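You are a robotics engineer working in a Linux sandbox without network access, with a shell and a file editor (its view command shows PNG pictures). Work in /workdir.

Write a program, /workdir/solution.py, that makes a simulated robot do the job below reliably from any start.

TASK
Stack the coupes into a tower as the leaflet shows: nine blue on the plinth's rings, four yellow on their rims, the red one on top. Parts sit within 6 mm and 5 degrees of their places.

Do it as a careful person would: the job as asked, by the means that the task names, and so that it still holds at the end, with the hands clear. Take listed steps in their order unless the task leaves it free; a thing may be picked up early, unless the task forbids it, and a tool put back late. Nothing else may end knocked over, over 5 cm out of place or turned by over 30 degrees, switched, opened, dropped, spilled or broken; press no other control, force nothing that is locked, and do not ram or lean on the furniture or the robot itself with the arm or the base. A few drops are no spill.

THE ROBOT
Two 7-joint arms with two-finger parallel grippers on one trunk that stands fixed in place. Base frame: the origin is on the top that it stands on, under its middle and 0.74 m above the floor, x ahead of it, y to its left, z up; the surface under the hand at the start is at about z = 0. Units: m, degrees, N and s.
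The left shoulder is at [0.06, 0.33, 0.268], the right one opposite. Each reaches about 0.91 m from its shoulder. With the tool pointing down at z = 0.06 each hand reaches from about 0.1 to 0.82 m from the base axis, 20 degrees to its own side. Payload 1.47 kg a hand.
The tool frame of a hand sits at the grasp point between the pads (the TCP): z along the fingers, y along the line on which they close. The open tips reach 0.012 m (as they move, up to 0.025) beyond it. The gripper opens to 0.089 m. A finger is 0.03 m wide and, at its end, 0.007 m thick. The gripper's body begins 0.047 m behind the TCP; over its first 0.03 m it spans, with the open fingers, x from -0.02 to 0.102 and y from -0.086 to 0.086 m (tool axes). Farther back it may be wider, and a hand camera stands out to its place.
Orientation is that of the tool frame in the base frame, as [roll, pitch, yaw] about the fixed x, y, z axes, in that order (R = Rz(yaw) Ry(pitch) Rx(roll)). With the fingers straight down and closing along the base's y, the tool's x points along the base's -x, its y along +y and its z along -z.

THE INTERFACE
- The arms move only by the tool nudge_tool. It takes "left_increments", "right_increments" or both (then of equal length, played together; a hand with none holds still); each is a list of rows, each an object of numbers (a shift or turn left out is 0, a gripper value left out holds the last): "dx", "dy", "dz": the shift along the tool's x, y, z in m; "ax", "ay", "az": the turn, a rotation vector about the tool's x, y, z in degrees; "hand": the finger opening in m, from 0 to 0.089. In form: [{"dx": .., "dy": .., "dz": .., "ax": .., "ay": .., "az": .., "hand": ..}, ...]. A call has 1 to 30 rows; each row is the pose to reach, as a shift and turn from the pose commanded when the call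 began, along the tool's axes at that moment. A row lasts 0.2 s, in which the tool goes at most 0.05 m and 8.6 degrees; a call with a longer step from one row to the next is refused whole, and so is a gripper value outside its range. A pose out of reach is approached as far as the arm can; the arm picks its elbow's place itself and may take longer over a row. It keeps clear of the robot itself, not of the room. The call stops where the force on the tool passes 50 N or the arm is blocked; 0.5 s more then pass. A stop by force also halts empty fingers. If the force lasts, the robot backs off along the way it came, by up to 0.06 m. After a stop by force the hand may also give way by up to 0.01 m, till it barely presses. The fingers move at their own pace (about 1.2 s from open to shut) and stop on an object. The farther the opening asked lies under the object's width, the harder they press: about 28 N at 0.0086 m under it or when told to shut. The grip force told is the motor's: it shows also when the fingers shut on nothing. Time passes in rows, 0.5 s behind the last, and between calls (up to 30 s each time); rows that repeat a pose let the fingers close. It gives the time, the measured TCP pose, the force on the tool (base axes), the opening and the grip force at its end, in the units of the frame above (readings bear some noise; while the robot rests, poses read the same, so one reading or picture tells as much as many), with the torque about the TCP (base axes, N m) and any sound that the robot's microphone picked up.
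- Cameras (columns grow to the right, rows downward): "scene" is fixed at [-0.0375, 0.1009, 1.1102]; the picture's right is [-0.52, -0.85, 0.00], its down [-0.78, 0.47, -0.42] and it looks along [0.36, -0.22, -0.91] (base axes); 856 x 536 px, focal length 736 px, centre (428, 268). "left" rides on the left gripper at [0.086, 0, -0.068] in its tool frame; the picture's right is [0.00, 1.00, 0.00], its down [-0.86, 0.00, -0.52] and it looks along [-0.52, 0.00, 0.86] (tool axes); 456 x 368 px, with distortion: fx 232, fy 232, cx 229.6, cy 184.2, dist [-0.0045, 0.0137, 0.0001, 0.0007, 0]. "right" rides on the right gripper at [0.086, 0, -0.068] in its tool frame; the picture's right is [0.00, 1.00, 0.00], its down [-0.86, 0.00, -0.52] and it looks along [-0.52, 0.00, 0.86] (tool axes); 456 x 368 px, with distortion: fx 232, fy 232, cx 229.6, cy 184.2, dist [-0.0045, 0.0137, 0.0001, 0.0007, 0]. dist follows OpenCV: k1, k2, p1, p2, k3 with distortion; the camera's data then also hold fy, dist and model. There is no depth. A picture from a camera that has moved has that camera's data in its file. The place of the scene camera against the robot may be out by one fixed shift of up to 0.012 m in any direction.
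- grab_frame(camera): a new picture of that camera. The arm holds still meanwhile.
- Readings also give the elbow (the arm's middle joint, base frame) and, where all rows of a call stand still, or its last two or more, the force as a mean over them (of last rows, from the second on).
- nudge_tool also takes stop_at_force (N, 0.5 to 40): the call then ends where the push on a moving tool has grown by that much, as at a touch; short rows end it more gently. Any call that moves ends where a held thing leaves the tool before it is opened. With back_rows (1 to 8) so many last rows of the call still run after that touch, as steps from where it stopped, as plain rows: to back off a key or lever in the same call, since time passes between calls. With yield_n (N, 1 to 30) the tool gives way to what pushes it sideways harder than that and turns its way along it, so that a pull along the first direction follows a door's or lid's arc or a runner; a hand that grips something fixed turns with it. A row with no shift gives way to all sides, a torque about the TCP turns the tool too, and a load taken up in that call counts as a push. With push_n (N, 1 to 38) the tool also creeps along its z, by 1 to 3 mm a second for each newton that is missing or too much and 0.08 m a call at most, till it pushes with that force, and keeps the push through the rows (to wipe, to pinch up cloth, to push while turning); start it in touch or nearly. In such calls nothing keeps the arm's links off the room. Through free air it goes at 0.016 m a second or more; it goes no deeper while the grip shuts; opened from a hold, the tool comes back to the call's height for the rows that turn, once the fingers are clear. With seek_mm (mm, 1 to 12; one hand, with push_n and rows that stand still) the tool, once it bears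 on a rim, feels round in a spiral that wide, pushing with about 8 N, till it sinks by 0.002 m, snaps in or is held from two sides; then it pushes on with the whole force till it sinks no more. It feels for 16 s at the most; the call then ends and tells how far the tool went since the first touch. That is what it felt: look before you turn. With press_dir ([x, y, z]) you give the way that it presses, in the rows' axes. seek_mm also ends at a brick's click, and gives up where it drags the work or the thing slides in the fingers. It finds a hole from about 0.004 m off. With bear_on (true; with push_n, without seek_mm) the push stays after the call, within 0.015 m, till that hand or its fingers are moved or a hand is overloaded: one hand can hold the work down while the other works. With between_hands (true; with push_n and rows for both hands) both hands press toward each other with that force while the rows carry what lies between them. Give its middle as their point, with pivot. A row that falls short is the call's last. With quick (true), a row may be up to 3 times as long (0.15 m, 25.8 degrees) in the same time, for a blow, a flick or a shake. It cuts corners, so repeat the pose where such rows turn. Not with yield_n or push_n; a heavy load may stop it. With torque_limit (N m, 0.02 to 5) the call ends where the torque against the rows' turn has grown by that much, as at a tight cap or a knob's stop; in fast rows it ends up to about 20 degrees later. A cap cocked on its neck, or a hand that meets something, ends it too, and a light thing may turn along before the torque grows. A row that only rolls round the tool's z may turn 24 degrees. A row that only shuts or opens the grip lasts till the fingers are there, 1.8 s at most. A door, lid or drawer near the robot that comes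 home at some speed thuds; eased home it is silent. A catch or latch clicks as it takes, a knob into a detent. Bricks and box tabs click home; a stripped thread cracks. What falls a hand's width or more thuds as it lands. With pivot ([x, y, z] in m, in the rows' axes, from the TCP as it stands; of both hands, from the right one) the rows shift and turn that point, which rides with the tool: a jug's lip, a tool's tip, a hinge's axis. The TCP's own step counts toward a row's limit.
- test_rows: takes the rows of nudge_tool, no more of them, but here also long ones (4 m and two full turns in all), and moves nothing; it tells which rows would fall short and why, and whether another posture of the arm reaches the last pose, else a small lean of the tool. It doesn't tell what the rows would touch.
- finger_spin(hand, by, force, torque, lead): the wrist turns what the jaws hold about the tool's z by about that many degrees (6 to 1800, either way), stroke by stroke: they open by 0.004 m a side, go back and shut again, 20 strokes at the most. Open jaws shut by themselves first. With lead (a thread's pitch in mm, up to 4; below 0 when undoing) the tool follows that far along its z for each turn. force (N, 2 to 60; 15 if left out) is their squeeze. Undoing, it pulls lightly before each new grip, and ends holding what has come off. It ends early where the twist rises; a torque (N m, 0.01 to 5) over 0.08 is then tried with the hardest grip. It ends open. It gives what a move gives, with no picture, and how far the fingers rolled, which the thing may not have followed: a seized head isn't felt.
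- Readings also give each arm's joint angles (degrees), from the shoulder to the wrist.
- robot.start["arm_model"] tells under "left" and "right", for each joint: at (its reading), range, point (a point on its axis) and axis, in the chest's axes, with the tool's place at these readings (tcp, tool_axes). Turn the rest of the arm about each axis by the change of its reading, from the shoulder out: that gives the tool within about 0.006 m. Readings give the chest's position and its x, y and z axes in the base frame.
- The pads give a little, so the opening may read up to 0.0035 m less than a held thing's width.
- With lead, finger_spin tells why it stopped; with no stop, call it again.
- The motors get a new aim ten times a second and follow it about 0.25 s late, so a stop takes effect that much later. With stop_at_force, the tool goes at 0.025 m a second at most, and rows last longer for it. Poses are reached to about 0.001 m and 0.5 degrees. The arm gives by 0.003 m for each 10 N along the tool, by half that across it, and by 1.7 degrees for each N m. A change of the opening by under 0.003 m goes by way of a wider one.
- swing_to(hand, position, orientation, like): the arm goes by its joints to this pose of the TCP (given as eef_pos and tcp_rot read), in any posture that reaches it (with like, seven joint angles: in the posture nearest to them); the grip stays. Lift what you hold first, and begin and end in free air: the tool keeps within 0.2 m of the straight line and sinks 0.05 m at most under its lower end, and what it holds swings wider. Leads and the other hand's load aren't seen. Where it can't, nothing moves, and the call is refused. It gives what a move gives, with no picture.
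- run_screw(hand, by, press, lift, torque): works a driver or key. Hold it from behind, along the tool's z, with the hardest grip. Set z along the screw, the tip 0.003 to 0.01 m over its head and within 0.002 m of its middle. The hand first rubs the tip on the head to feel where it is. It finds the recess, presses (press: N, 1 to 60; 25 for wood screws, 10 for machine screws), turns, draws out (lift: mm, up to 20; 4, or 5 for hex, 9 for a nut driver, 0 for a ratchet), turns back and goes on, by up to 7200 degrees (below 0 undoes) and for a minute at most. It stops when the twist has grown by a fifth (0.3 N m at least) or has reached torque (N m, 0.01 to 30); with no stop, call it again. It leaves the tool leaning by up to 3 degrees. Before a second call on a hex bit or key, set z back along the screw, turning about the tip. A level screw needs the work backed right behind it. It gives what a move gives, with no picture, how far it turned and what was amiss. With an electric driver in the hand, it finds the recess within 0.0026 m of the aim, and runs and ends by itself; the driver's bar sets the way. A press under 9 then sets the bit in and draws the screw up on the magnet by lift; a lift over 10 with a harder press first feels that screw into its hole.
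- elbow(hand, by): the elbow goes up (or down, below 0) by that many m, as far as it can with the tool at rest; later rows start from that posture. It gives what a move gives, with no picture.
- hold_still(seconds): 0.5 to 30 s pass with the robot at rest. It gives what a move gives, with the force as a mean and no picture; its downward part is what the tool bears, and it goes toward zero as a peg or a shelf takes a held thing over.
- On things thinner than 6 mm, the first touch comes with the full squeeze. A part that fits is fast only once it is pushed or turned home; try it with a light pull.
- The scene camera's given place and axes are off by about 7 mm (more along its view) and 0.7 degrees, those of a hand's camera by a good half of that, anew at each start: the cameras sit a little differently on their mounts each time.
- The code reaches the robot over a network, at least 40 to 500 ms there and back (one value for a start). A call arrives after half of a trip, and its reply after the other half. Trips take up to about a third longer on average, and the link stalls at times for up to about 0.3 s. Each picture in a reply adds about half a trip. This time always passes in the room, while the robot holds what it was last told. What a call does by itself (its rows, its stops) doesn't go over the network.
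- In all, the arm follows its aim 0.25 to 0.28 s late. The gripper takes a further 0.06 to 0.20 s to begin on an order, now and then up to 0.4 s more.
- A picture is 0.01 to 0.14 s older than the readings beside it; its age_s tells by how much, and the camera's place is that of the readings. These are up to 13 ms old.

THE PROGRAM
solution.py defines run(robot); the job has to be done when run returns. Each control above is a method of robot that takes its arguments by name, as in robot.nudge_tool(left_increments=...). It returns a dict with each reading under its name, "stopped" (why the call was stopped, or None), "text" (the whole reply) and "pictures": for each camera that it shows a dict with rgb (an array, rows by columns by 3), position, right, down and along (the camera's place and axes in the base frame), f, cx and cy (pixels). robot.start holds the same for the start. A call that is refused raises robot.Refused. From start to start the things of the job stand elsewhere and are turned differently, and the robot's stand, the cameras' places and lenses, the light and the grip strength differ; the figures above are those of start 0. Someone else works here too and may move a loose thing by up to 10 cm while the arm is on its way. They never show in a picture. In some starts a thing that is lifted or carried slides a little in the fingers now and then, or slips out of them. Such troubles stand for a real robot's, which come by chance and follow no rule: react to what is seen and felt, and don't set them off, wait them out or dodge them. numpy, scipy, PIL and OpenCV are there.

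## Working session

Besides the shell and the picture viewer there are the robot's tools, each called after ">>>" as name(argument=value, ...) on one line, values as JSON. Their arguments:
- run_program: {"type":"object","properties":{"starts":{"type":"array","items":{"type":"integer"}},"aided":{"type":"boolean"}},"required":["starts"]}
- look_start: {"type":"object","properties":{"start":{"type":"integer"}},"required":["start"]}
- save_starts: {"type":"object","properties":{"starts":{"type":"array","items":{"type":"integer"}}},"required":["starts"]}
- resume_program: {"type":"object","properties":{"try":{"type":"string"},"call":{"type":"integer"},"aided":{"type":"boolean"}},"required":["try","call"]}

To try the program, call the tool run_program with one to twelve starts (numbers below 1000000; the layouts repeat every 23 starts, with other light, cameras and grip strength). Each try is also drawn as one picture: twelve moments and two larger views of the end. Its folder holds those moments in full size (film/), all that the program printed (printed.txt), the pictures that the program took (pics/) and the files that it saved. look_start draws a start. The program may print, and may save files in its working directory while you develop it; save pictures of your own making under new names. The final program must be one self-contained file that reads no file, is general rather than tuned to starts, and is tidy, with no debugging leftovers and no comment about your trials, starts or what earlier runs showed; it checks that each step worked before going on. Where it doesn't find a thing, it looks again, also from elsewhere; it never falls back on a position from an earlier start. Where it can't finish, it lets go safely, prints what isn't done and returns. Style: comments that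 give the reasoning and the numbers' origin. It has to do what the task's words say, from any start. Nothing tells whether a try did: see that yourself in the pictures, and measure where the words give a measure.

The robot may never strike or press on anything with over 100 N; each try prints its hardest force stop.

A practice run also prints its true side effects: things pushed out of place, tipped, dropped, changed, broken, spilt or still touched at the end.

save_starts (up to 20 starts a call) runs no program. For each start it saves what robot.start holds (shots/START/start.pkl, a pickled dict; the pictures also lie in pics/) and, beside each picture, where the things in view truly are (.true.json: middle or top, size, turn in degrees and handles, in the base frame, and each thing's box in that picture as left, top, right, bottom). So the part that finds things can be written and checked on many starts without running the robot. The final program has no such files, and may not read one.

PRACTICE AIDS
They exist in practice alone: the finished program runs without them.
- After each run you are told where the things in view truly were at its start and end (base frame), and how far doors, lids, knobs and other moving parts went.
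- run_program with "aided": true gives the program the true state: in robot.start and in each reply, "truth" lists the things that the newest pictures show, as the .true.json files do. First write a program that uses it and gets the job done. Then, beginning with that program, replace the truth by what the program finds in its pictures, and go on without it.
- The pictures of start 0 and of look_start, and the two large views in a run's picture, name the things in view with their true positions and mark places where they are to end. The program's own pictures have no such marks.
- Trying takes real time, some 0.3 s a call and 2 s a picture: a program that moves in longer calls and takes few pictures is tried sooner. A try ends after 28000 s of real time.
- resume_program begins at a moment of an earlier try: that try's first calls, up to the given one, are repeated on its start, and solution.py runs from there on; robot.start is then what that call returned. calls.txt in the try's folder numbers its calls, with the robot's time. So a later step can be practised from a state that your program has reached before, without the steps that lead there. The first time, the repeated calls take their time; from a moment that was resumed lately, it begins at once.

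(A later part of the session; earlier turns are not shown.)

>>> run_program(starts=[2,3,5,6], aided=true)

```text
start 2: the program ran to its end; ended at 370 s after 248 calls; force stops 0; side effects: none; picture: runs/011_start2/film.png
truly, at the start (base frame, m): slate plinth middle [0.255, 0.024, 0.006], turned -177.0 degrees; blue coupe middle [0.315, 0.438, 0.039], turned -3.0 degrees; blue coupe middle [0.259, -0.152, 0.039], turned -43.0 degrees; blue coupe middle [0.302, -0.318, 0.039], turned 38.0 degrees; blue coupe middle [0.447, -0.034, 0.039], turned -83.0 degrees; blue coupe middle [0.292, 0.223, 0.039], turned 158.0 degrees; blue coupe middle [0.581, -0.286, 0.039], turned -97.0 degrees; blue coupe middle [0.186, -0.246, 0.039], turned -166.0 degrees; yellow coupe middle [0.433, 0.222, 0.039], turned -156.0 degrees; yellow coupe middle [0.095, -0.173, 0.039], turned -34.0 degrees; yellow coupe middle [0.507, 0.323, 0.039], turned 33.0 degrees; yellow coupe middle [0.41, -0.184, 0.039], turned -111.0 degrees; red coupe middle [0.401, 0.417, 0.039], turned 120.0 degrees; leaflet middle [0.625, 0.051, 0.133], turned -90.0 degrees
truly, at the end (base frame, m): slate plinth middle [0.255, 0.024, 0.006], turned -177.0 degrees; blue coupe middle [0.255, 0.027, 0.051], turned -68.0 degrees; blue coupe middle [0.319, 0.028, 0.051], turned -84.0 degrees; blue coupe middle [0.281, -0.211, 0.027], turned -141.0 degrees; blue coupe middle [0.253, 0.087, 0.051], turned 123.0 degrees; blue coupe middle [0.193, 0.022, 0.051], turned -96.0 degrees; blue coupe middle [0.19, 0.084, 0.051], turned 123.0 degrees; blue coupe middle [0.581, -0.286, 0.039], turned -97.0 degrees; blue coupe middle [0.313, 0.09, 0.051], turned 81.0 degrees; blue coupe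 middle [0.196, -0.04, 0.051], turned -87.0 degrees; yellow coupe middle [0.433, 0.222, 0.039], turned -156.0 degrees; yellow coupe middle [0.351, -0.408, 0.039], turned -122.0 degrees; yellow coupe middle [0.507, 0.323, 0.039], turned 33.0 degrees; yellow coupe middle [0.411, -0.186, 0.039], turned -108.0 degrees; red coupe middle [0.401, 0.417, 0.039], turned 120.0 degrees; leaflet middle [0.625, 0.051, 0.133], turned -90.0 degrees
193]   down True 3.5 [-0.1  1.4  2. ] tilt 1.4 0.9 stopped in row 5 (left hand): the force on the tool changed by as much as was asked; the c
[196] blue at [0.0, 0.0]: off by [-0.5  1.8 -0. ] mm 0.71 left 293.1 [0.2557 0.0245 0.012 ]
[203]   new blue [ 0.259 -0.153  0.   ] right 0.86
[205] pick right blue [ 0.2587 -0.1531  0.    ] moved [-0.1 -1.3  0. ] 0.86 gap 0.0548 28.5 twist -44 pitch 0.0
[207]   high [-0.2 -0.   0.7] tilt 0.2 0.4 gap 0.0548
[209]   held [-0.3 -1.1  2.8] tilt 0.7 0.86 gap 0.0548 plinth 71 [-0.8 -0.3  0. ]
[213]   down True 2.2 [ 0.9 -0.3  1.4] tilt 0.9 0.89 stopped in row 5 (right hand): the force on the tool changed by as much as was asked; the 
[216] blue at [1.0, 0.0]: off by [ 0.7  0.1 -0. ] mm 0.88 right 323.3 [0.3176 0.0275 0.012 ]
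[221]   new blue [ 0.318 -0.228  0.   ] right 0.89
[223] pick right blue [ 0.3182 -0.2282  0.    ] moved [-1.1  1.   0. ] 0.89 gap 0.0549 28.4 twist -104 pitch 0.0
[225]   high [-0.2 -0.5  0.7] tilt 0.1 0.97 gap 0.0538
[227]   held [ 1.2 -1.4  1.6] tilt 0.5 0.91 gap 0.0538 plinth 48 [-0.8  0.3  0.1]
[231]   down True 1.9 [-0.1 -0.4  1.6] tilt 0.3 0.94 stopped in row 6 (right hand): the force on the tool changed by as much as was asked; the 
[234] blue at [-1.0, -1.0]: off by [-1.2  0.1 -0. ] mm 0.84 right 349.9 [ 0.1967 -0.0404  0.012 ]
[238]   new blue [ 0.302 -0.317  0.   ] right 0.89
[240] pick right blue [ 0.3017 -0.3172  0.    ] moved [0.2 0.6 0. ] 0.89 gap 0.0544 27.9 twist -104 pitch 0.0
[241] TROUBLE the right arm stopped: stopped in row 15 (right hand): the held thing left the tool; the commanded pose is now the measured one t: 363.1
left_eef_pos: [0.3996, 0.4556, 0.3201]
left_tcp_rot: [180.0, 0.0, 20.4]
left_wrist_force: [0.6, 0.4, -0.1]
left_wrist_torque: [-0.02, 0.01, 0.01]
left_finger_gap: 0.0658
left_grip_force: 0.1
left_joint angles: [-20.8, -22.8, 0.4, 124.1, 0.1, 78.6, -0.1]
left_elbow: [0.0013, 0.3089, 0.5619]
right_eef_pos: [0.2775, -0.0521, 0.1856]
right_tcp_rot: [-179.9, 0.0, -42.3]
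right_wrist_force: [0.5, 0.8, -0.7]
right_wrist_torque: [-0.01, -0.01, 0.0]
right_finger_gap: 0.0399
right_grip_force: 0.1
right_joint angles: [40.0, -20.3, 11.4, 144.1, 4.8, 55.8, 90.3]
right_elbow: [0.0122, -0.3586, 0.5595]
right joints allow a turn about the tool's z of: [90.0, -320.0]
chest position: [0.0, -0.0, 0.2681]
chest axes: [[1.0, 0.0, 0.0], [0.0, 1.0, 0.0], [0.0, 0.0, 1.0]]
heard: thud
stopped in row 15 (right hand): the held thing left the tool; the commanded pose is now the measured one

start 3: the program ran to its end; ended at 510 s after 443 calls; force stops 0; side effects: none; picture: runs/011_start3/film.png
truly, at the start (base frame, m): slate plinth middle [0.223, -0.096, 0.006], turned -78.0 degrees; blue coupe middle [0.389, 0.161, 0.039], turned -10.0 degrees; blue coupe middle [0.423, -0.151, 0.039], turned -73.0 degrees; blue coupe middle [0.572, -0.347, 0.039], turned 170.0 degrees; blue coupe middle [0.231, 0.098, 0.039], turned -52.0 degrees; blue coupe middle [0.213, -0.322, 0.039], turned 125.0 degrees; blue coupe middle [0.282, 0.259, 0.039], turned 60.0 degrees; blue coupe middle [0.308, -0.29, 0.039], turned 119.0 degrees; blue coupe middle [0.417, -0.029, 0.039], turned -70.0 degrees; blue coupe middle [0.388, -0.515, 0.039], turned -130.0 degrees; yellow coupe middle [0.141, 0.154, 0.039], turned 15.0 degrees; yellow coupe middle [0.412, -0.387, 0.039], turned -6.0 degrees; yellow coupe middle [0.483, 0.244, 0.039], turned 164.0 degrees; yellow coupe middle [0.161, -0.435, 0.039], turned 26.0 degrees; red coupe middle [0.391, 0.258, 0.039], turned 133.0 degrees; leaflet middle [0.593, -0.07, 0.133], turned -84.0 degrees
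truly, at the end (base frame, m): slate plinth middle [0.223, -0.096, 0.006], turned -78.0 degrees; blue coupe middle [0.297, -0.142, 0.051], turned -49.0 degrees; blue coupe middle [0.209, -0.034, 0.051], turned -26.0 degrees; blue coupe middle [0.223, -0.095, 0.051], turned -131.0 degrees; blue coupe middle [0.235, -0.154, 0.051], turned -61.0 degrees; blue coupe middle [0.162, -0.109, 0.051], turned -179.0 degrees; blue coupe middle [0.175, -0.168, 0.051], turned 14.0 degrees; blue coupe middle [0.269, -0.02, 0.051], turned 167.0 degrees; blue coupe middle [0.148, -0.048, 0.051], turned -53.0 degrees; blue coupe middle [0.283, -0.081, 0.051], turned -44.0 degrees; yellow coupe middle [0.199, -0.131, 0.129], turned -9.0 degrees; yellow coupe middle [0.186, -0.07, 0.129], turned 60.0 degrees; yellow coupe middle [0.26, -0.117, 0.129], turned 130.0 degrees; yellow coupe middle [0.246, -0.057, 0.129], turned 84.0 degrees; red coupe middle [0.223, -0.096, 0.207], turned 82.0 degrees
 yellow at [-0.5, 0.5]: off by [-0.2  1.7  0. ] mm 0.91 right 405.5 [ 0.1866 -0.0717  0.09  ]
[378]   new yellow [ 0.259 -0.5    0.   ] right 0.97
[380] pick right yellow [ 0.2589 -0.4997  0.    ] moved [-1.  -0.1  0. ] 0.97 gap 0.0553 24.9 twist -89 pitch 0.0
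[382]   held [ 1.1 -0.8 -1.3] tilt 1.1 0.91 gap 0.0553 plinth 0 [0. 0. 0.]
[386]   down True 0.4 [0.1 1.1 0.4] tilt 0.3 0.91 stopped in row 8 (right hand): the force on the tool changed by as much as was asked; the 
[389] yellow at [0.5, 0.5]: off by [-0.7  0.6  0. ] mm 0.94 right 428.2 [ 0.2471 -0.0581  0.09  ]
[393]   new yellow [0.142 0.154 0.   ] right 0.86
[395] pick right yellow [0.1423 0.1539 0.    ] moved [ 1.5 -0.3  0. ] 0.86 gap 0.055 24.9 twist -89 pitch 0.0
[397]   held [-0.1 -0.3 -1. ] tilt 0.6 0.87 gap 0.055 plinth 0 [0. 0. 0.]
[401]   down True -0.4 [-0.6  0.1  0.1] tilt 0.2 0.87 stopped in row 9 (right hand): the force on the tool changed by as much as was asked; the 
[404] yellow at [-0.5, -0.5]: off by [-0.6  0.5  0. ] mm 0.85 right 450.6 [ 0.2003 -0.1322  0.09  ]
[405]    joints 13 52 None
[405]   no right [0.483 0.244 0.   ] -75 0.0 -> [ 0.261 -0.119  0.09 ] -78
[405]    joints 13 53 None
[405]   no right [0.483 0.244 0.   ] -45 0.0 -> [ 0.261 -0.119  0.09 ] -78
[405]    joints 13 53 None
[405]   no right [0.483 0.244 0.   ] -15 0.0 -> [ 0.261 -0.119  0.09 ] -78
[405]    joints 13 52 None
[405]   no right [0.483 0.244 0.   ] -135 0.0 -> [ 0.261 -0.119  0.09 ] -78
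[405]    joints 14 55 None
[405]   no right [0.483 0.244 0.   ] 15 0.0 -> [ 0.261 -0.119  0.09 ] -78
[411]   new yellow [0.485 0.244 0.   ] left 0.9
[413] pick left yellow [0.4853 0.2437 0.    ] moved [ 1.9 -0.7  0. ] 0.9 gap 0.0549 25.0 twist 15 pitch 0.0
[415]   held [ 0.6  0.4 -0.1] tilt 1.2 0.85 gap 0.0549 plinth 0 [0. 0. 0.]
[419]   down True 0.9 [-0.3  0.4  0.2] tilt 0.9 0.85 stopped in row 8 (left hand): the force on the tool changed by as much as was asked; the c
[422] yellow at [0.5, -0.5]: off by [0.5 1.3 0. ] mm 0.85 left 478.7 [ 0.2607 -0.1185  0.09  ]
[427]   new red [0.394 0.258 0.   ] left 0.83
[430] pick left red [0.3935 0.2584 0.    ] moved [ 1.4 -3.7  0. ] 0.83 gap 0.0559 24.7 twist 30 pitch 0.0
[432]   held [-2.4  2.7 -0.1] tilt 1.0 0.87 gap 0.0559 plinth 0 [0. 0. 0.]
[436]   down True -0.4 [-0.1 -1.4 -0. ] tilt 0.3 0.85 stopped in row 9 (left hand): the force on the tool changed by as much as was asked; the c
[439] red at [0.0, 0.0]: off by [ 0.2 -1.1  0. ] mm 0.88 left 503.2 [ 0.2237 -0.0951  0.168 ]

start 5: the program ran to its end; ended at 1644 s after 1768 calls; force stops 0; side effects: none; picture: runs/011_start5/film.png
truly, at the start (base frame, m): slate plinth middle [0.205, 0.142, 0.006], turned -169.0 degrees; blue coupe middle [0.269, 0.327, 0.039], turned -43.0 degrees; blue coupe middle [0.424, 0.047, 0.039], turned 61.0 degrees; blue coupe middle [0.357, -0.284, 0.039], turned 92.0 degrees; blue coupe middle [0.498, 0.379, 0.039], turned 165.0 degrees; blue coupe middle [0.376, -0.189, 0.039], turned -172.0 degrees; blue coupe middle [0.392, 0.332, 0.039], turned -113.0 degrees; blue coupe middle [0.355, -0.074, 0.039], turned 9.0 degrees; blue coupe middle [0.449, 0.215, 0.039], turned -117.0 degrees; blue coupe middle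 [0.112, -0.146, 0.039], turned -158.0 degrees; yellow coupe middle [0.316, 0.436, 0.039], turned 21.0 degrees; yellow coupe middle [0.235, -0.239, 0.039], turned 81.0 degrees; yellow coupe middle [0.492, 0.492, 0.039], turned -95.0 degrees; yellow coupe middle [0.242, -0.156, 0.039], turned -6.0 degrees; red coupe middle [0.172, 0.385, 0.039], turned 69.0 degrees; leaflet middle [0.617, 0.096, 0.133], turned -90.0 degrees
truly, at the end (base frame, m): slate plinth middle [0.205, 0.142, 0.006], turned -169.0 degrees; blue coupe middle [0.259, -0.049, 0.039], turned -107.0 degrees; blue coupe middle [0.424, 0.047, 0.039], turned 61.0 degrees; blue coupe middle [0.438, -0.05, 0.039], turned 119.0 degrees; blue coupe middle [0.14, -0.05, 0.039], turned 86.0 degrees; blue coupe middle [0.441, -0.169, 0.039], turned 143.0 degrees; blue coupe middle [0.392, 0.332, 0.039], turned -113.0 degrees; blue coupe middle [0.355, -0.074, 0.039], turned 9.0 degrees; blue coupe middle [0.449, 0.215, 0.039], turned -117.0 degrees; blue coupe middle [0.112, -0.146, 0.039], turned -158.0 degrees; yellow coupe middle [0.316, 0.436, 0.039], turned 21.0 degrees; yellow coupe middle [0.235, -0.239, 0.039], turned 81.0 degrees; yellow coupe middle [0.492, 0.492, 0.039], turned -95.0 degrees; yellow coupe middle [0.242, -0.156, 0.039], turned -6.0 degrees; red coupe middle [0.379, 0.131, 0.039], turned 13.0 degrees
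24: the arm would meet the other arm; short by 0.009 m and 1.0 degrees; no clear posture reaches the last pose from here; it does with 
[1743]   no right [0.426 0.048 0.   ] -45 0.0 -> [0.133 0.19  0.012] -115
[1744]    test_rows: right hand would fall short: row 24, 25, 26, 27, 28, 29, 30 (row 24: the arm would meet the other arm; short by 0.009 m and 2.0 degrees; no clear posture reaches the last pose from here; it does with 
[1744]   no right [0.426 0.048 0.   ] -15 0.0 -> [0.133 0.19  0.012] -115
[1745]    test_rows: right hand would fall short: row 24, 25, 26, 27, 28, 29, 30 (row 24: the arm would meet the other arm; short by 0.009 m and 1.0 degrees; no clear posture reaches the last pose from here; it does with 
[1745]   no right [0.449 0.213 0.   ] -105 0.0 -> [0.133 0.19  0.012] -115
[1746]    test_rows: right hand would fall short: row 24, 25, 26, 27, 28, 29, 30 (row 24: the arm would meet the other arm; short by 0.009 m and 0.0 degrees; no clear posture reaches the last pose from here; it does with 
[1746]   no right [0.449 0.213 0.   ] -75 0.0 -> [0.133 0.19  0.012] -115
[1747]    test_rows: right hand would fall short: row 24, 25, 26, 27, 28, 29, 30 (row 24: the arm would meet the other arm; short by 0.009 m and 1.0 degrees; no clear posture reaches the last pose from here; it does with 
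[1747]   no right [0.449 0.213 0.   ] -135 0.0 -> [0.133 0.19  0.012] -115
[1748]    test_rows: right hand would fall short: row 24, 25, 26, 27, 28, 29, 30 (row 24: the arm would meet the other arm; short by 0.009 m and 1.0 degrees; no clear posture reaches the last pose from here; it does with 
[1748]   no right [0.449 0.213 0.   ] -45 0.0 -> [0.133 0.19  0.012] -115
[1749]    test_rows: right hand would fall short: row 25, 26, 27, 28, 29, 30 (row 25: the arm would meet the other arm; short by 0.017 m and 3.0 degrees; no clear posture reaches the last pose from here; it does with the 
[1749]   no right [0.449 0.213 0.   ] -15 0.0 -> [0.133 0.19  0.012] -115
[1752]   new blue [ 0.439 -0.139  0.   ] right 0.58
[1754] pick right blue [ 0.4394 -0.1395  0.    ] moved [ 0.3 -0.   0. ] 0.69 gap 0.0555 27.6 twist -89 pitch 0.0
[1756]   high [-1.  -0.8  2.9] tilt 0.1 0.9 gap 0.0555
[1758]   held [-0.9 -1.   1.4] tilt 0.2 0.98 gap 0.0555 plinth 0 [0. 0. 0.]
[1762]   down True 1.4 [0.4 1.1 1. ] tilt 0.5 1.0 stopped in row 7 (right hand): the force on the tool changed by as much as was asked; the 
[1765] None: off by [0.1 1.3 0. ] mm 0.75 right 1637.3 [ 0.44 -0.17  0.  ]

start 6: the program crashed; ended at 40 s after 22 calls; force stops 0; side effects: none; picture: runs/011_start6/film.png
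truly, at the start (base frame, m): slate plinth middle [0.225, 0.137, 0.006], turned 3.0 degrees; blue coupe middle [0.356, 0.443, 0.039], turned -153.0 degrees; blue coupe middle [0.427, -0.286, 0.039], turned 89.0 degrees; blue coupe middle [0.368, -0.142, 0.039], turned 0.0 degrees; blue coupe middle [0.401, 0.567, 0.039], turned 43.0 degrees; blue coupe middle [0.343, -0.047, 0.039], turned -164.0 degrees; blue coupe middle [0.348, 0.355, 0.039], turned -7.0 degrees; blue coupe middle [0.234, -0.083, 0.039], turned 161.0 degrees; blue coupe middle [0.19, 0.326, 0.039], turned 146.0 degrees; blue coupe middle [0.117, -0.129, 0.039], turned 53.0 degrees; yellow coupe middle [0.137, -0.231, 0.039], turned -44.0 degrees; yellow coupe middle [0.455, 0.401, 0.039], turned -96.0 degrees; yellow coupe middle [0.446, 0.139, 0.039], turned 24.0 degrees; red coupe middle [0.444, -0.011, 0.039], turned 26.0 degrees; leaflet middle [0.609, 0.1, 0.133], turned -90.0 degrees
truly, at the end (base frame, m): slate plinth middle [0.225, 0.137, 0.006], turned 3.0 degrees; blue coupe middle [0.356, 0.443, 0.039], turned -153.0 degrees; blue coupe middle [0.427, -0.286, 0.039], turned 89.0 degrees; blue coupe middle [0.368, -0.142, 0.039], turned 0.0 degrees; blue coupe middle [0.401, 0.567, 0.039], turned 43.0 degrees; blue coupe middle [0.343, -0.047, 0.039], turned -164.0 degrees; blue coupe middle [0.348, 0.355, 0.039], turned -7.0 degrees; blue coupe middle [0.234, -0.083, 0.039], turned 161.0 degrees; blue coupe middle [0.19, 0.326, 0.039], turned 146.0 degrees; blue coupe middle [0.117, -0.129, 0.039], turned 53.0 degrees; yellow coupe middle [0.236, 0.471, 0.039], turned 129.0 degrees; yellow coupe middle [0.137, -0.231, 0.039], turned -44.0 degrees; yellow coupe middle [0.455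, 0.401, 0.039], turned -96.0 degrees; yellow coupe middle [0.446, 0.139, 0.039], turned 24.0 degrees; red coupe middle [0.444, -0.011, 0.039], turned 26.0 degrees
[8] cal left 100 0.22 168 [0.2248 0.138  2.8127]
[11] cal left 0 0.28 177 [0.2257 0.1381 2.8451]
[14] cal left -100 0.27 165 [0.2259 0.136  2.8699]
[15]    test_rows: left hand would fall short: row 28, 29 (row 28: joint 7 at its end (1 is at the shoulder); short by 0.007 m and 121.0 degrees; another posture of the arm reaches the last pose)
[16]    test_rows: left hand would fall short: row 29 (row 29: joint 7 at its end (1 is at the shoulder); short by 0.003 m and 133.0 degrees; another posture of the arm reaches the last pose)
[17]    test_rows: left hand would fall short: row 28, 29, 30 (row 28: the arm would meet the robot's body; short by 0.007 m and 109.0 degrees; another posture of the arm reaches the last pose)
Traceback (most recent call last):
  File "solution.py", line 1346, in run
    Job(RECORDER).build()
    ~~~~~~~~~~~~~~~~~~~^^
  File "solution.py", line 1272, in build
    self.survey()
    ~~~~~~~~~~~^^
  File "solution.py", line 895, in survey
    if not any(self.go(arm, arm.pose_at(at_height(self.plinth[:2] + aside * away, 0.22), twist * share))
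           ~~~^^^^^^^^^^^^^^^^^^^^^^^^^^^^^^^^^^^^^^^^^^^^^^^^^^^^^^^^^^^^^^^^^^^^^^^^^^^^^^^^^^^^^^^^^^
  File "solution.py", line 895, in <genexpr>
    if not any(self.go(arm, arm.pose_at(at_height(self.plinth[:2] + aside * away, 0.22), twist * share))
               ~~~~~~~^^^^^^^^^^^^^^^^^^^^^^^^^^^^^^^^^^^^^^^^^^^^^^^^^^^^^^^^^^^^^^^^^^^^^^^^^^^^^^^^^^
  File "solution.py", line 1023, in go
    return self.travel(arm, pose)
           ~~~~~~~~~~~^^^^^^^^^^^
  File "solution.py", line 1005, in travel
    arm.move(*legs, step=0.048, gap=gap)
    ~~~~~~~~^^^^^^^^^^^^^^^^^^^^^^^^^^^^
  File "solution.py", line 731, in move
    raise Trouble(f"the {self.side} arm stopped: {stopped}")
<run_path>.Trouble: the right arm stopped: stopped in row 2 (right hand): the arm was blocked (forearm on something outside); the commanded pose is now the measured one
```

```bash
cd /workdir/runs; ls; cat 011_start6/calls.txt | cut -c1-200; cat 011_start6/printed.txt | cut -c1-400 | head -20
```

```text
002_start1
004_start0
007_start4
008_start4
009_start4
010_start4
011_start2
011_start3
011_start5
011_start6
1 1.7 s nudge_tool
2 2.8 s nudge_tool
3 4.9 s test_rows
4 10.8 s nudge_tool
5 13.0 s swing_to
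6 13.2 s test_rows
7 18.4 s nudge_tool
8 18.6 s grab_frame
9 19.4 s test_rows
10 22.8 s nudge_tool
11 23.0 s grab_frame
12 23.8 s test_rows
13 27.2 s nudge_tool
14 27.4 s grab_frame
15 28.1 s test_rows
16 28.3 s test_rows
17 28.5 s test_rows
18 28.7 s test_rows
19 34.9 s nudge_tool
20 36.6 s swing_to
21 36.8 s test_rows
22 39.5 s nudge_tool
[8] cal left 100 0.22 168 [0.2248 0.138  2.8127]
[11] cal left 0 0.28 177 [0.2257 0.1381 2.8451]
[14] cal left -100 0.27 165 [0.2259 0.136  2.8699]
[15]    test_rows: left hand would fall short: row 28, 29 (row 28: joint 7 at its end (1 is at the shoulder); short by 0.007 m and 121.0 degrees; another posture of the arm reaches the last pose)
[16]    test_rows: left hand would fall short: row 29 (row 29: joint 7 at its end (1 is at the shoulder); short by 0.003 m and 133.0 degrees; another posture of the arm reaches the last pose)
[17]    test_rows: left hand would fall short: row 28, 29, 30 (row 28: the arm would meet the robot's body; short by 0.007 m and 109.0 degrees; another posture of the arm reaches the last pose)
Traceback (most recent call last):
  File "solution.py", line 1346, in run
    Job(RECORDER).build()
    ~~~~~~~~~~~~~~~~~~~^^
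  File "solution.py", line 1272, in build
    self.survey()
    ~~~~~~~~~~~^^
  File "solution.py", line 895, in survey
    if not any(self.go(arm, arm.pose_at(at_height(self.plinth[:2] + aside * away, 0.22), twist * share))
           ~~~^^^^^^^^^^^^^^^^^^^^^^^^^^^^^^^^^^^^^^^^^^^^^^^^^^^^^^^^^^^^^^^^^^^^^^^^^^^^^^^^^^^^^^^^^^
```

View /workdir/runs/011_start6/film.png

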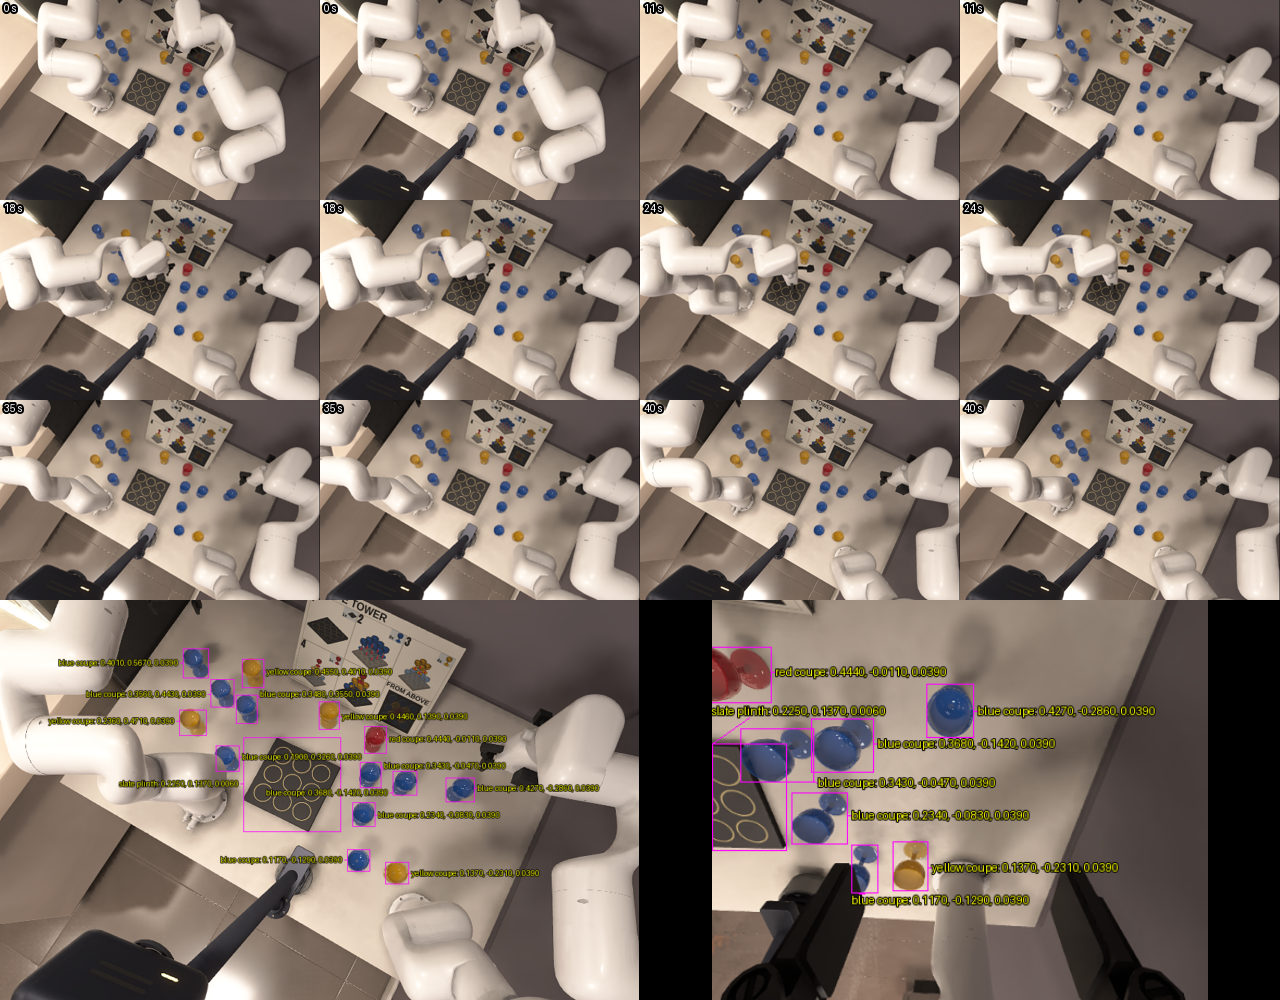

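```bash
cd /workdir/runs; stat -c '%y %n' 011_*/calls.txt 011_*/log.pkl 011_*/pics/000_scene.png; for d in 011_*; do echo $d $(ls $d/pics | grep -c png); done; cd ../dev; python3 - <<'E'
import pickle,numpy as np
L=pickle.load(open('/workdir/runs/011_start6/log.pkl','rb'))
for i,(n,k,r) in enumerate(L):
    if 'right_eef_pos' in r: print(i,n,[x for x in k if 'incr' in x or x=='hand'],r['right_eef_pos'],r['right_tcp_rot'],r['right_joint angles'],r['right_elbow'],r['right_wrist_force'],'| L',r['left_joint angles'])
print(L[-1][2]['text'])
E
```

```text
1970-01-01 00:00:00.000000000 +0000 011_start2/calls.txt
1970-01-01 00:00:00.000000000 +0000 011_start3/calls.txt
1970-01-01 00:00:00.000000000 +0000 011_start5/calls.txt
1970-01-01 00:00:00.000000000 +0000 011_start6/calls.txt
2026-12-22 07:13:36.106745682 +0000 011_start2/log.pkl
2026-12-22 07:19:49.330728921 +0000 011_start3/log.pkl
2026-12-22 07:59:19.382622485 +0000 011_start5/log.pkl
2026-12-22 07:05:29.874767519 +0000 011_start6/log.pkl
1970-01-01 00:00:00.000000000 +0000 011_start2/pics/000_scene.png
1970-01-01 00:00:00.000000000 +0000 011_start3/pics/000_scene.png
1970-01-01 00:00:00.000000000 +0000 011_start5/pics/000_scene.png
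1970-01-01 00:00:00.000000000 +0000 011_start6/pics/000_scene.png
011_start2 71
011_start3 90
011_start5 209
011_start6 6
0 start [] [0.3891, 0.0437, 0.3364] [-180.0, 0.0, 180.0] [44.8, 3.8, 4.0, 94.7, -0.3, 81.5, -131.2] [0.1088, -0.2778, 0.557] [-1.1, -0.3, 0.2] | L [-83.5, -20.9, 57.6, 107.8, 17.6, 84.1, 150.4]
1 nudge_tool ['left_increments'] [0.3891, 0.0437, 0.3364] [-180.0, 0.0, 180.0] [44.8, 3.8, 4.0, 94.7, -0.3, 81.5, -131.2] [0.1088, -0.2778, 0.557] [0.8, 0.0, -0.4] | L [-83.5, -20.9, 57.6, 107.8, 17.6, 84.1, 150.4]
2 nudge_tool ['right_increments'] [0.3891, 0.0435, 0.3403] [-180.0, 0.0, 180.0] [44.8, 3.8, 4.0, 94.0, -0.3, 82.1, -131.1] [0.1088, -0.2778, 0.557] [0.6, 0.3, 0.5] | L [-83.5, -20.9, 57.6, 107.7, 17.6, 84.1, 150.4]
4 nudge_tool ['right_increments'] [0.3999, -0.2995, 0.32] [180.0, 0.1, 5.2] [8.5, -26.8, -2.7, 127.2, -1.2, 79.6, 1.1] [-0.0226, -0.3431, 0.5537] [0.5, 0.2, 0.4] | L [-83.5, -20.9, 57.6, 107.7, 17.6, 84.1, 150.4]
5 swing_to ['hand'] [0.4, -0.2995, 0.3202] [180.0, 0.1, 5.2] [8.5, -26.8, -2.7, 127.2, -1.2, 79.6, 1.1] [-0.0226, -0.3431, 0.5537] [-0.3, 0.0, 0.4] | L [-15.4, -9.6, 0.9, 108.2, 0.3, 81.4, 165.3]
7 nudge_tool ['left_increments'] [0.4, -0.2995, 0.3202] [180.0, 0.1, 5.2] [8.5, -26.8, -2.7, 127.2, -1.2, 79.6, 1.1] [-0.0226, -0.3431, 0.5537] [1.0, -0.6, -0.2] | L [27.4, -30.0, 18.9, 144.8, 10.2, 64.3, 91.1]
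10 nudge_tool ['left_increments'] [0.4, -0.2995, 0.3202] [180.0, 0.1, 5.2] [8.5, -26.8, -2.7, 127.2, -1.2, 79.6, 1.1] [-0.0226, -0.3431, 0.5537] [0.2, -0.1, 0.0] | L [49.6, -36.2, -0.2, 150.3, -0.4, 65.7, 0.0]
13 nudge_tool ['left_increments'] [0.4, -0.2995, 0.3202] [180.0, 0.1, 5.2] [8.5, -26.8, -2.7, 127.2, -1.2, 79.6, 1.1] [-0.0226, -0.3431, 0.5537] [-0.6, 0.5, 0.1] | L [71.1, -30.2, -19.5, 144.8, -10.7, 64.3, -90.6]
19 nudge_tool ['left_increments'] [0.4, -0.2995, 0.3202] [180.0, 0.0, 5.2] [8.5, -26.8, -2.7, 127.2, -1.2, 79.6, 1.1] [-0.0226, -0.3431, 0.5537] [0.6, 0.4, -0.8] | L [12.3, -21.6, -34.5, 119.0, -12.2, 79.6, 11.4]
20 swing_to ['hand'] [0.4, -0.2995, 0.3203] [180.0, 0.0, 5.2] [8.5, -26.8, -2.7, 127.3, -1.2, 79.6, 1.1] [-0.0226, -0.3431, 0.5537] [0.1, -0.6, 0.3] | L [-29.5, -17.3, 0.3, 119.5, -0.2, 77.8, 0.2]
22 nudge_tool ['right_increments'] [0.401, -0.3018, 0.3204] [179.8, 0.1, 4.8] [39.9, -30.6, -26.9, 126.7, -13.6, 81.5, 13.6] [-0.0086, -0.421, 0.5433] [-0.1, -1.1, -0.4] | L [-29.3, -17.4, 0.0, 119.6, 0.2, 77.8, -0.1]
t: 39.5
left_eef_pos: [0.4001, 0.5202, 0.3197]
left_tcp_rot: [179.8, 0.0, 29.3]
left_wrist_force: [0.4, 0.0, 0.6]
left_wrist_torque: [-0.04, 0.01, 0.01]
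left_finger_gap: 0.0888
left_grip_force: 0.0
left_joint angles: [-29.3, -17.4, 0.0, 119.6, 0.2, 77.8, -0.1]
left_elbow: [0.0278, 0.3127, 0.5668]
right_eef_pos: [0.401, -0.3018, 0.3204]
right_tcp_rot: [179.8, 0.1, 4.8]
right_wrist_force: [-0.1, -1.1, -0.4]
right_wrist_torque: [-0.01, -0.03, -0.01]
right_finger_gap: 0.0888
right_grip_force: 0.0
right_joint angles: [39.9, -30.6, -26.9, 126.7, -13.6, 81.5, 13.6]
right_elbow: [-0.0086, -0.421, 0.5433]
right joints allow a turn about the tool's z of: [180.0, -250.0]
the right forearm leant on something, up to 87 N
chest position: [0.0001, -0.0002, 0.268]
chest axes: [[1.0, 0.0, 0.0], [0.0, 1.0, 0.0], [0.0, 0.0, 1.0]]
hardest press of base, trunk or arm so far: 86 N
stops so far: 1
stopped in row 2 (right hand): the arm was blocked (forearm on something outside); the commanded pose is now the measured one
```

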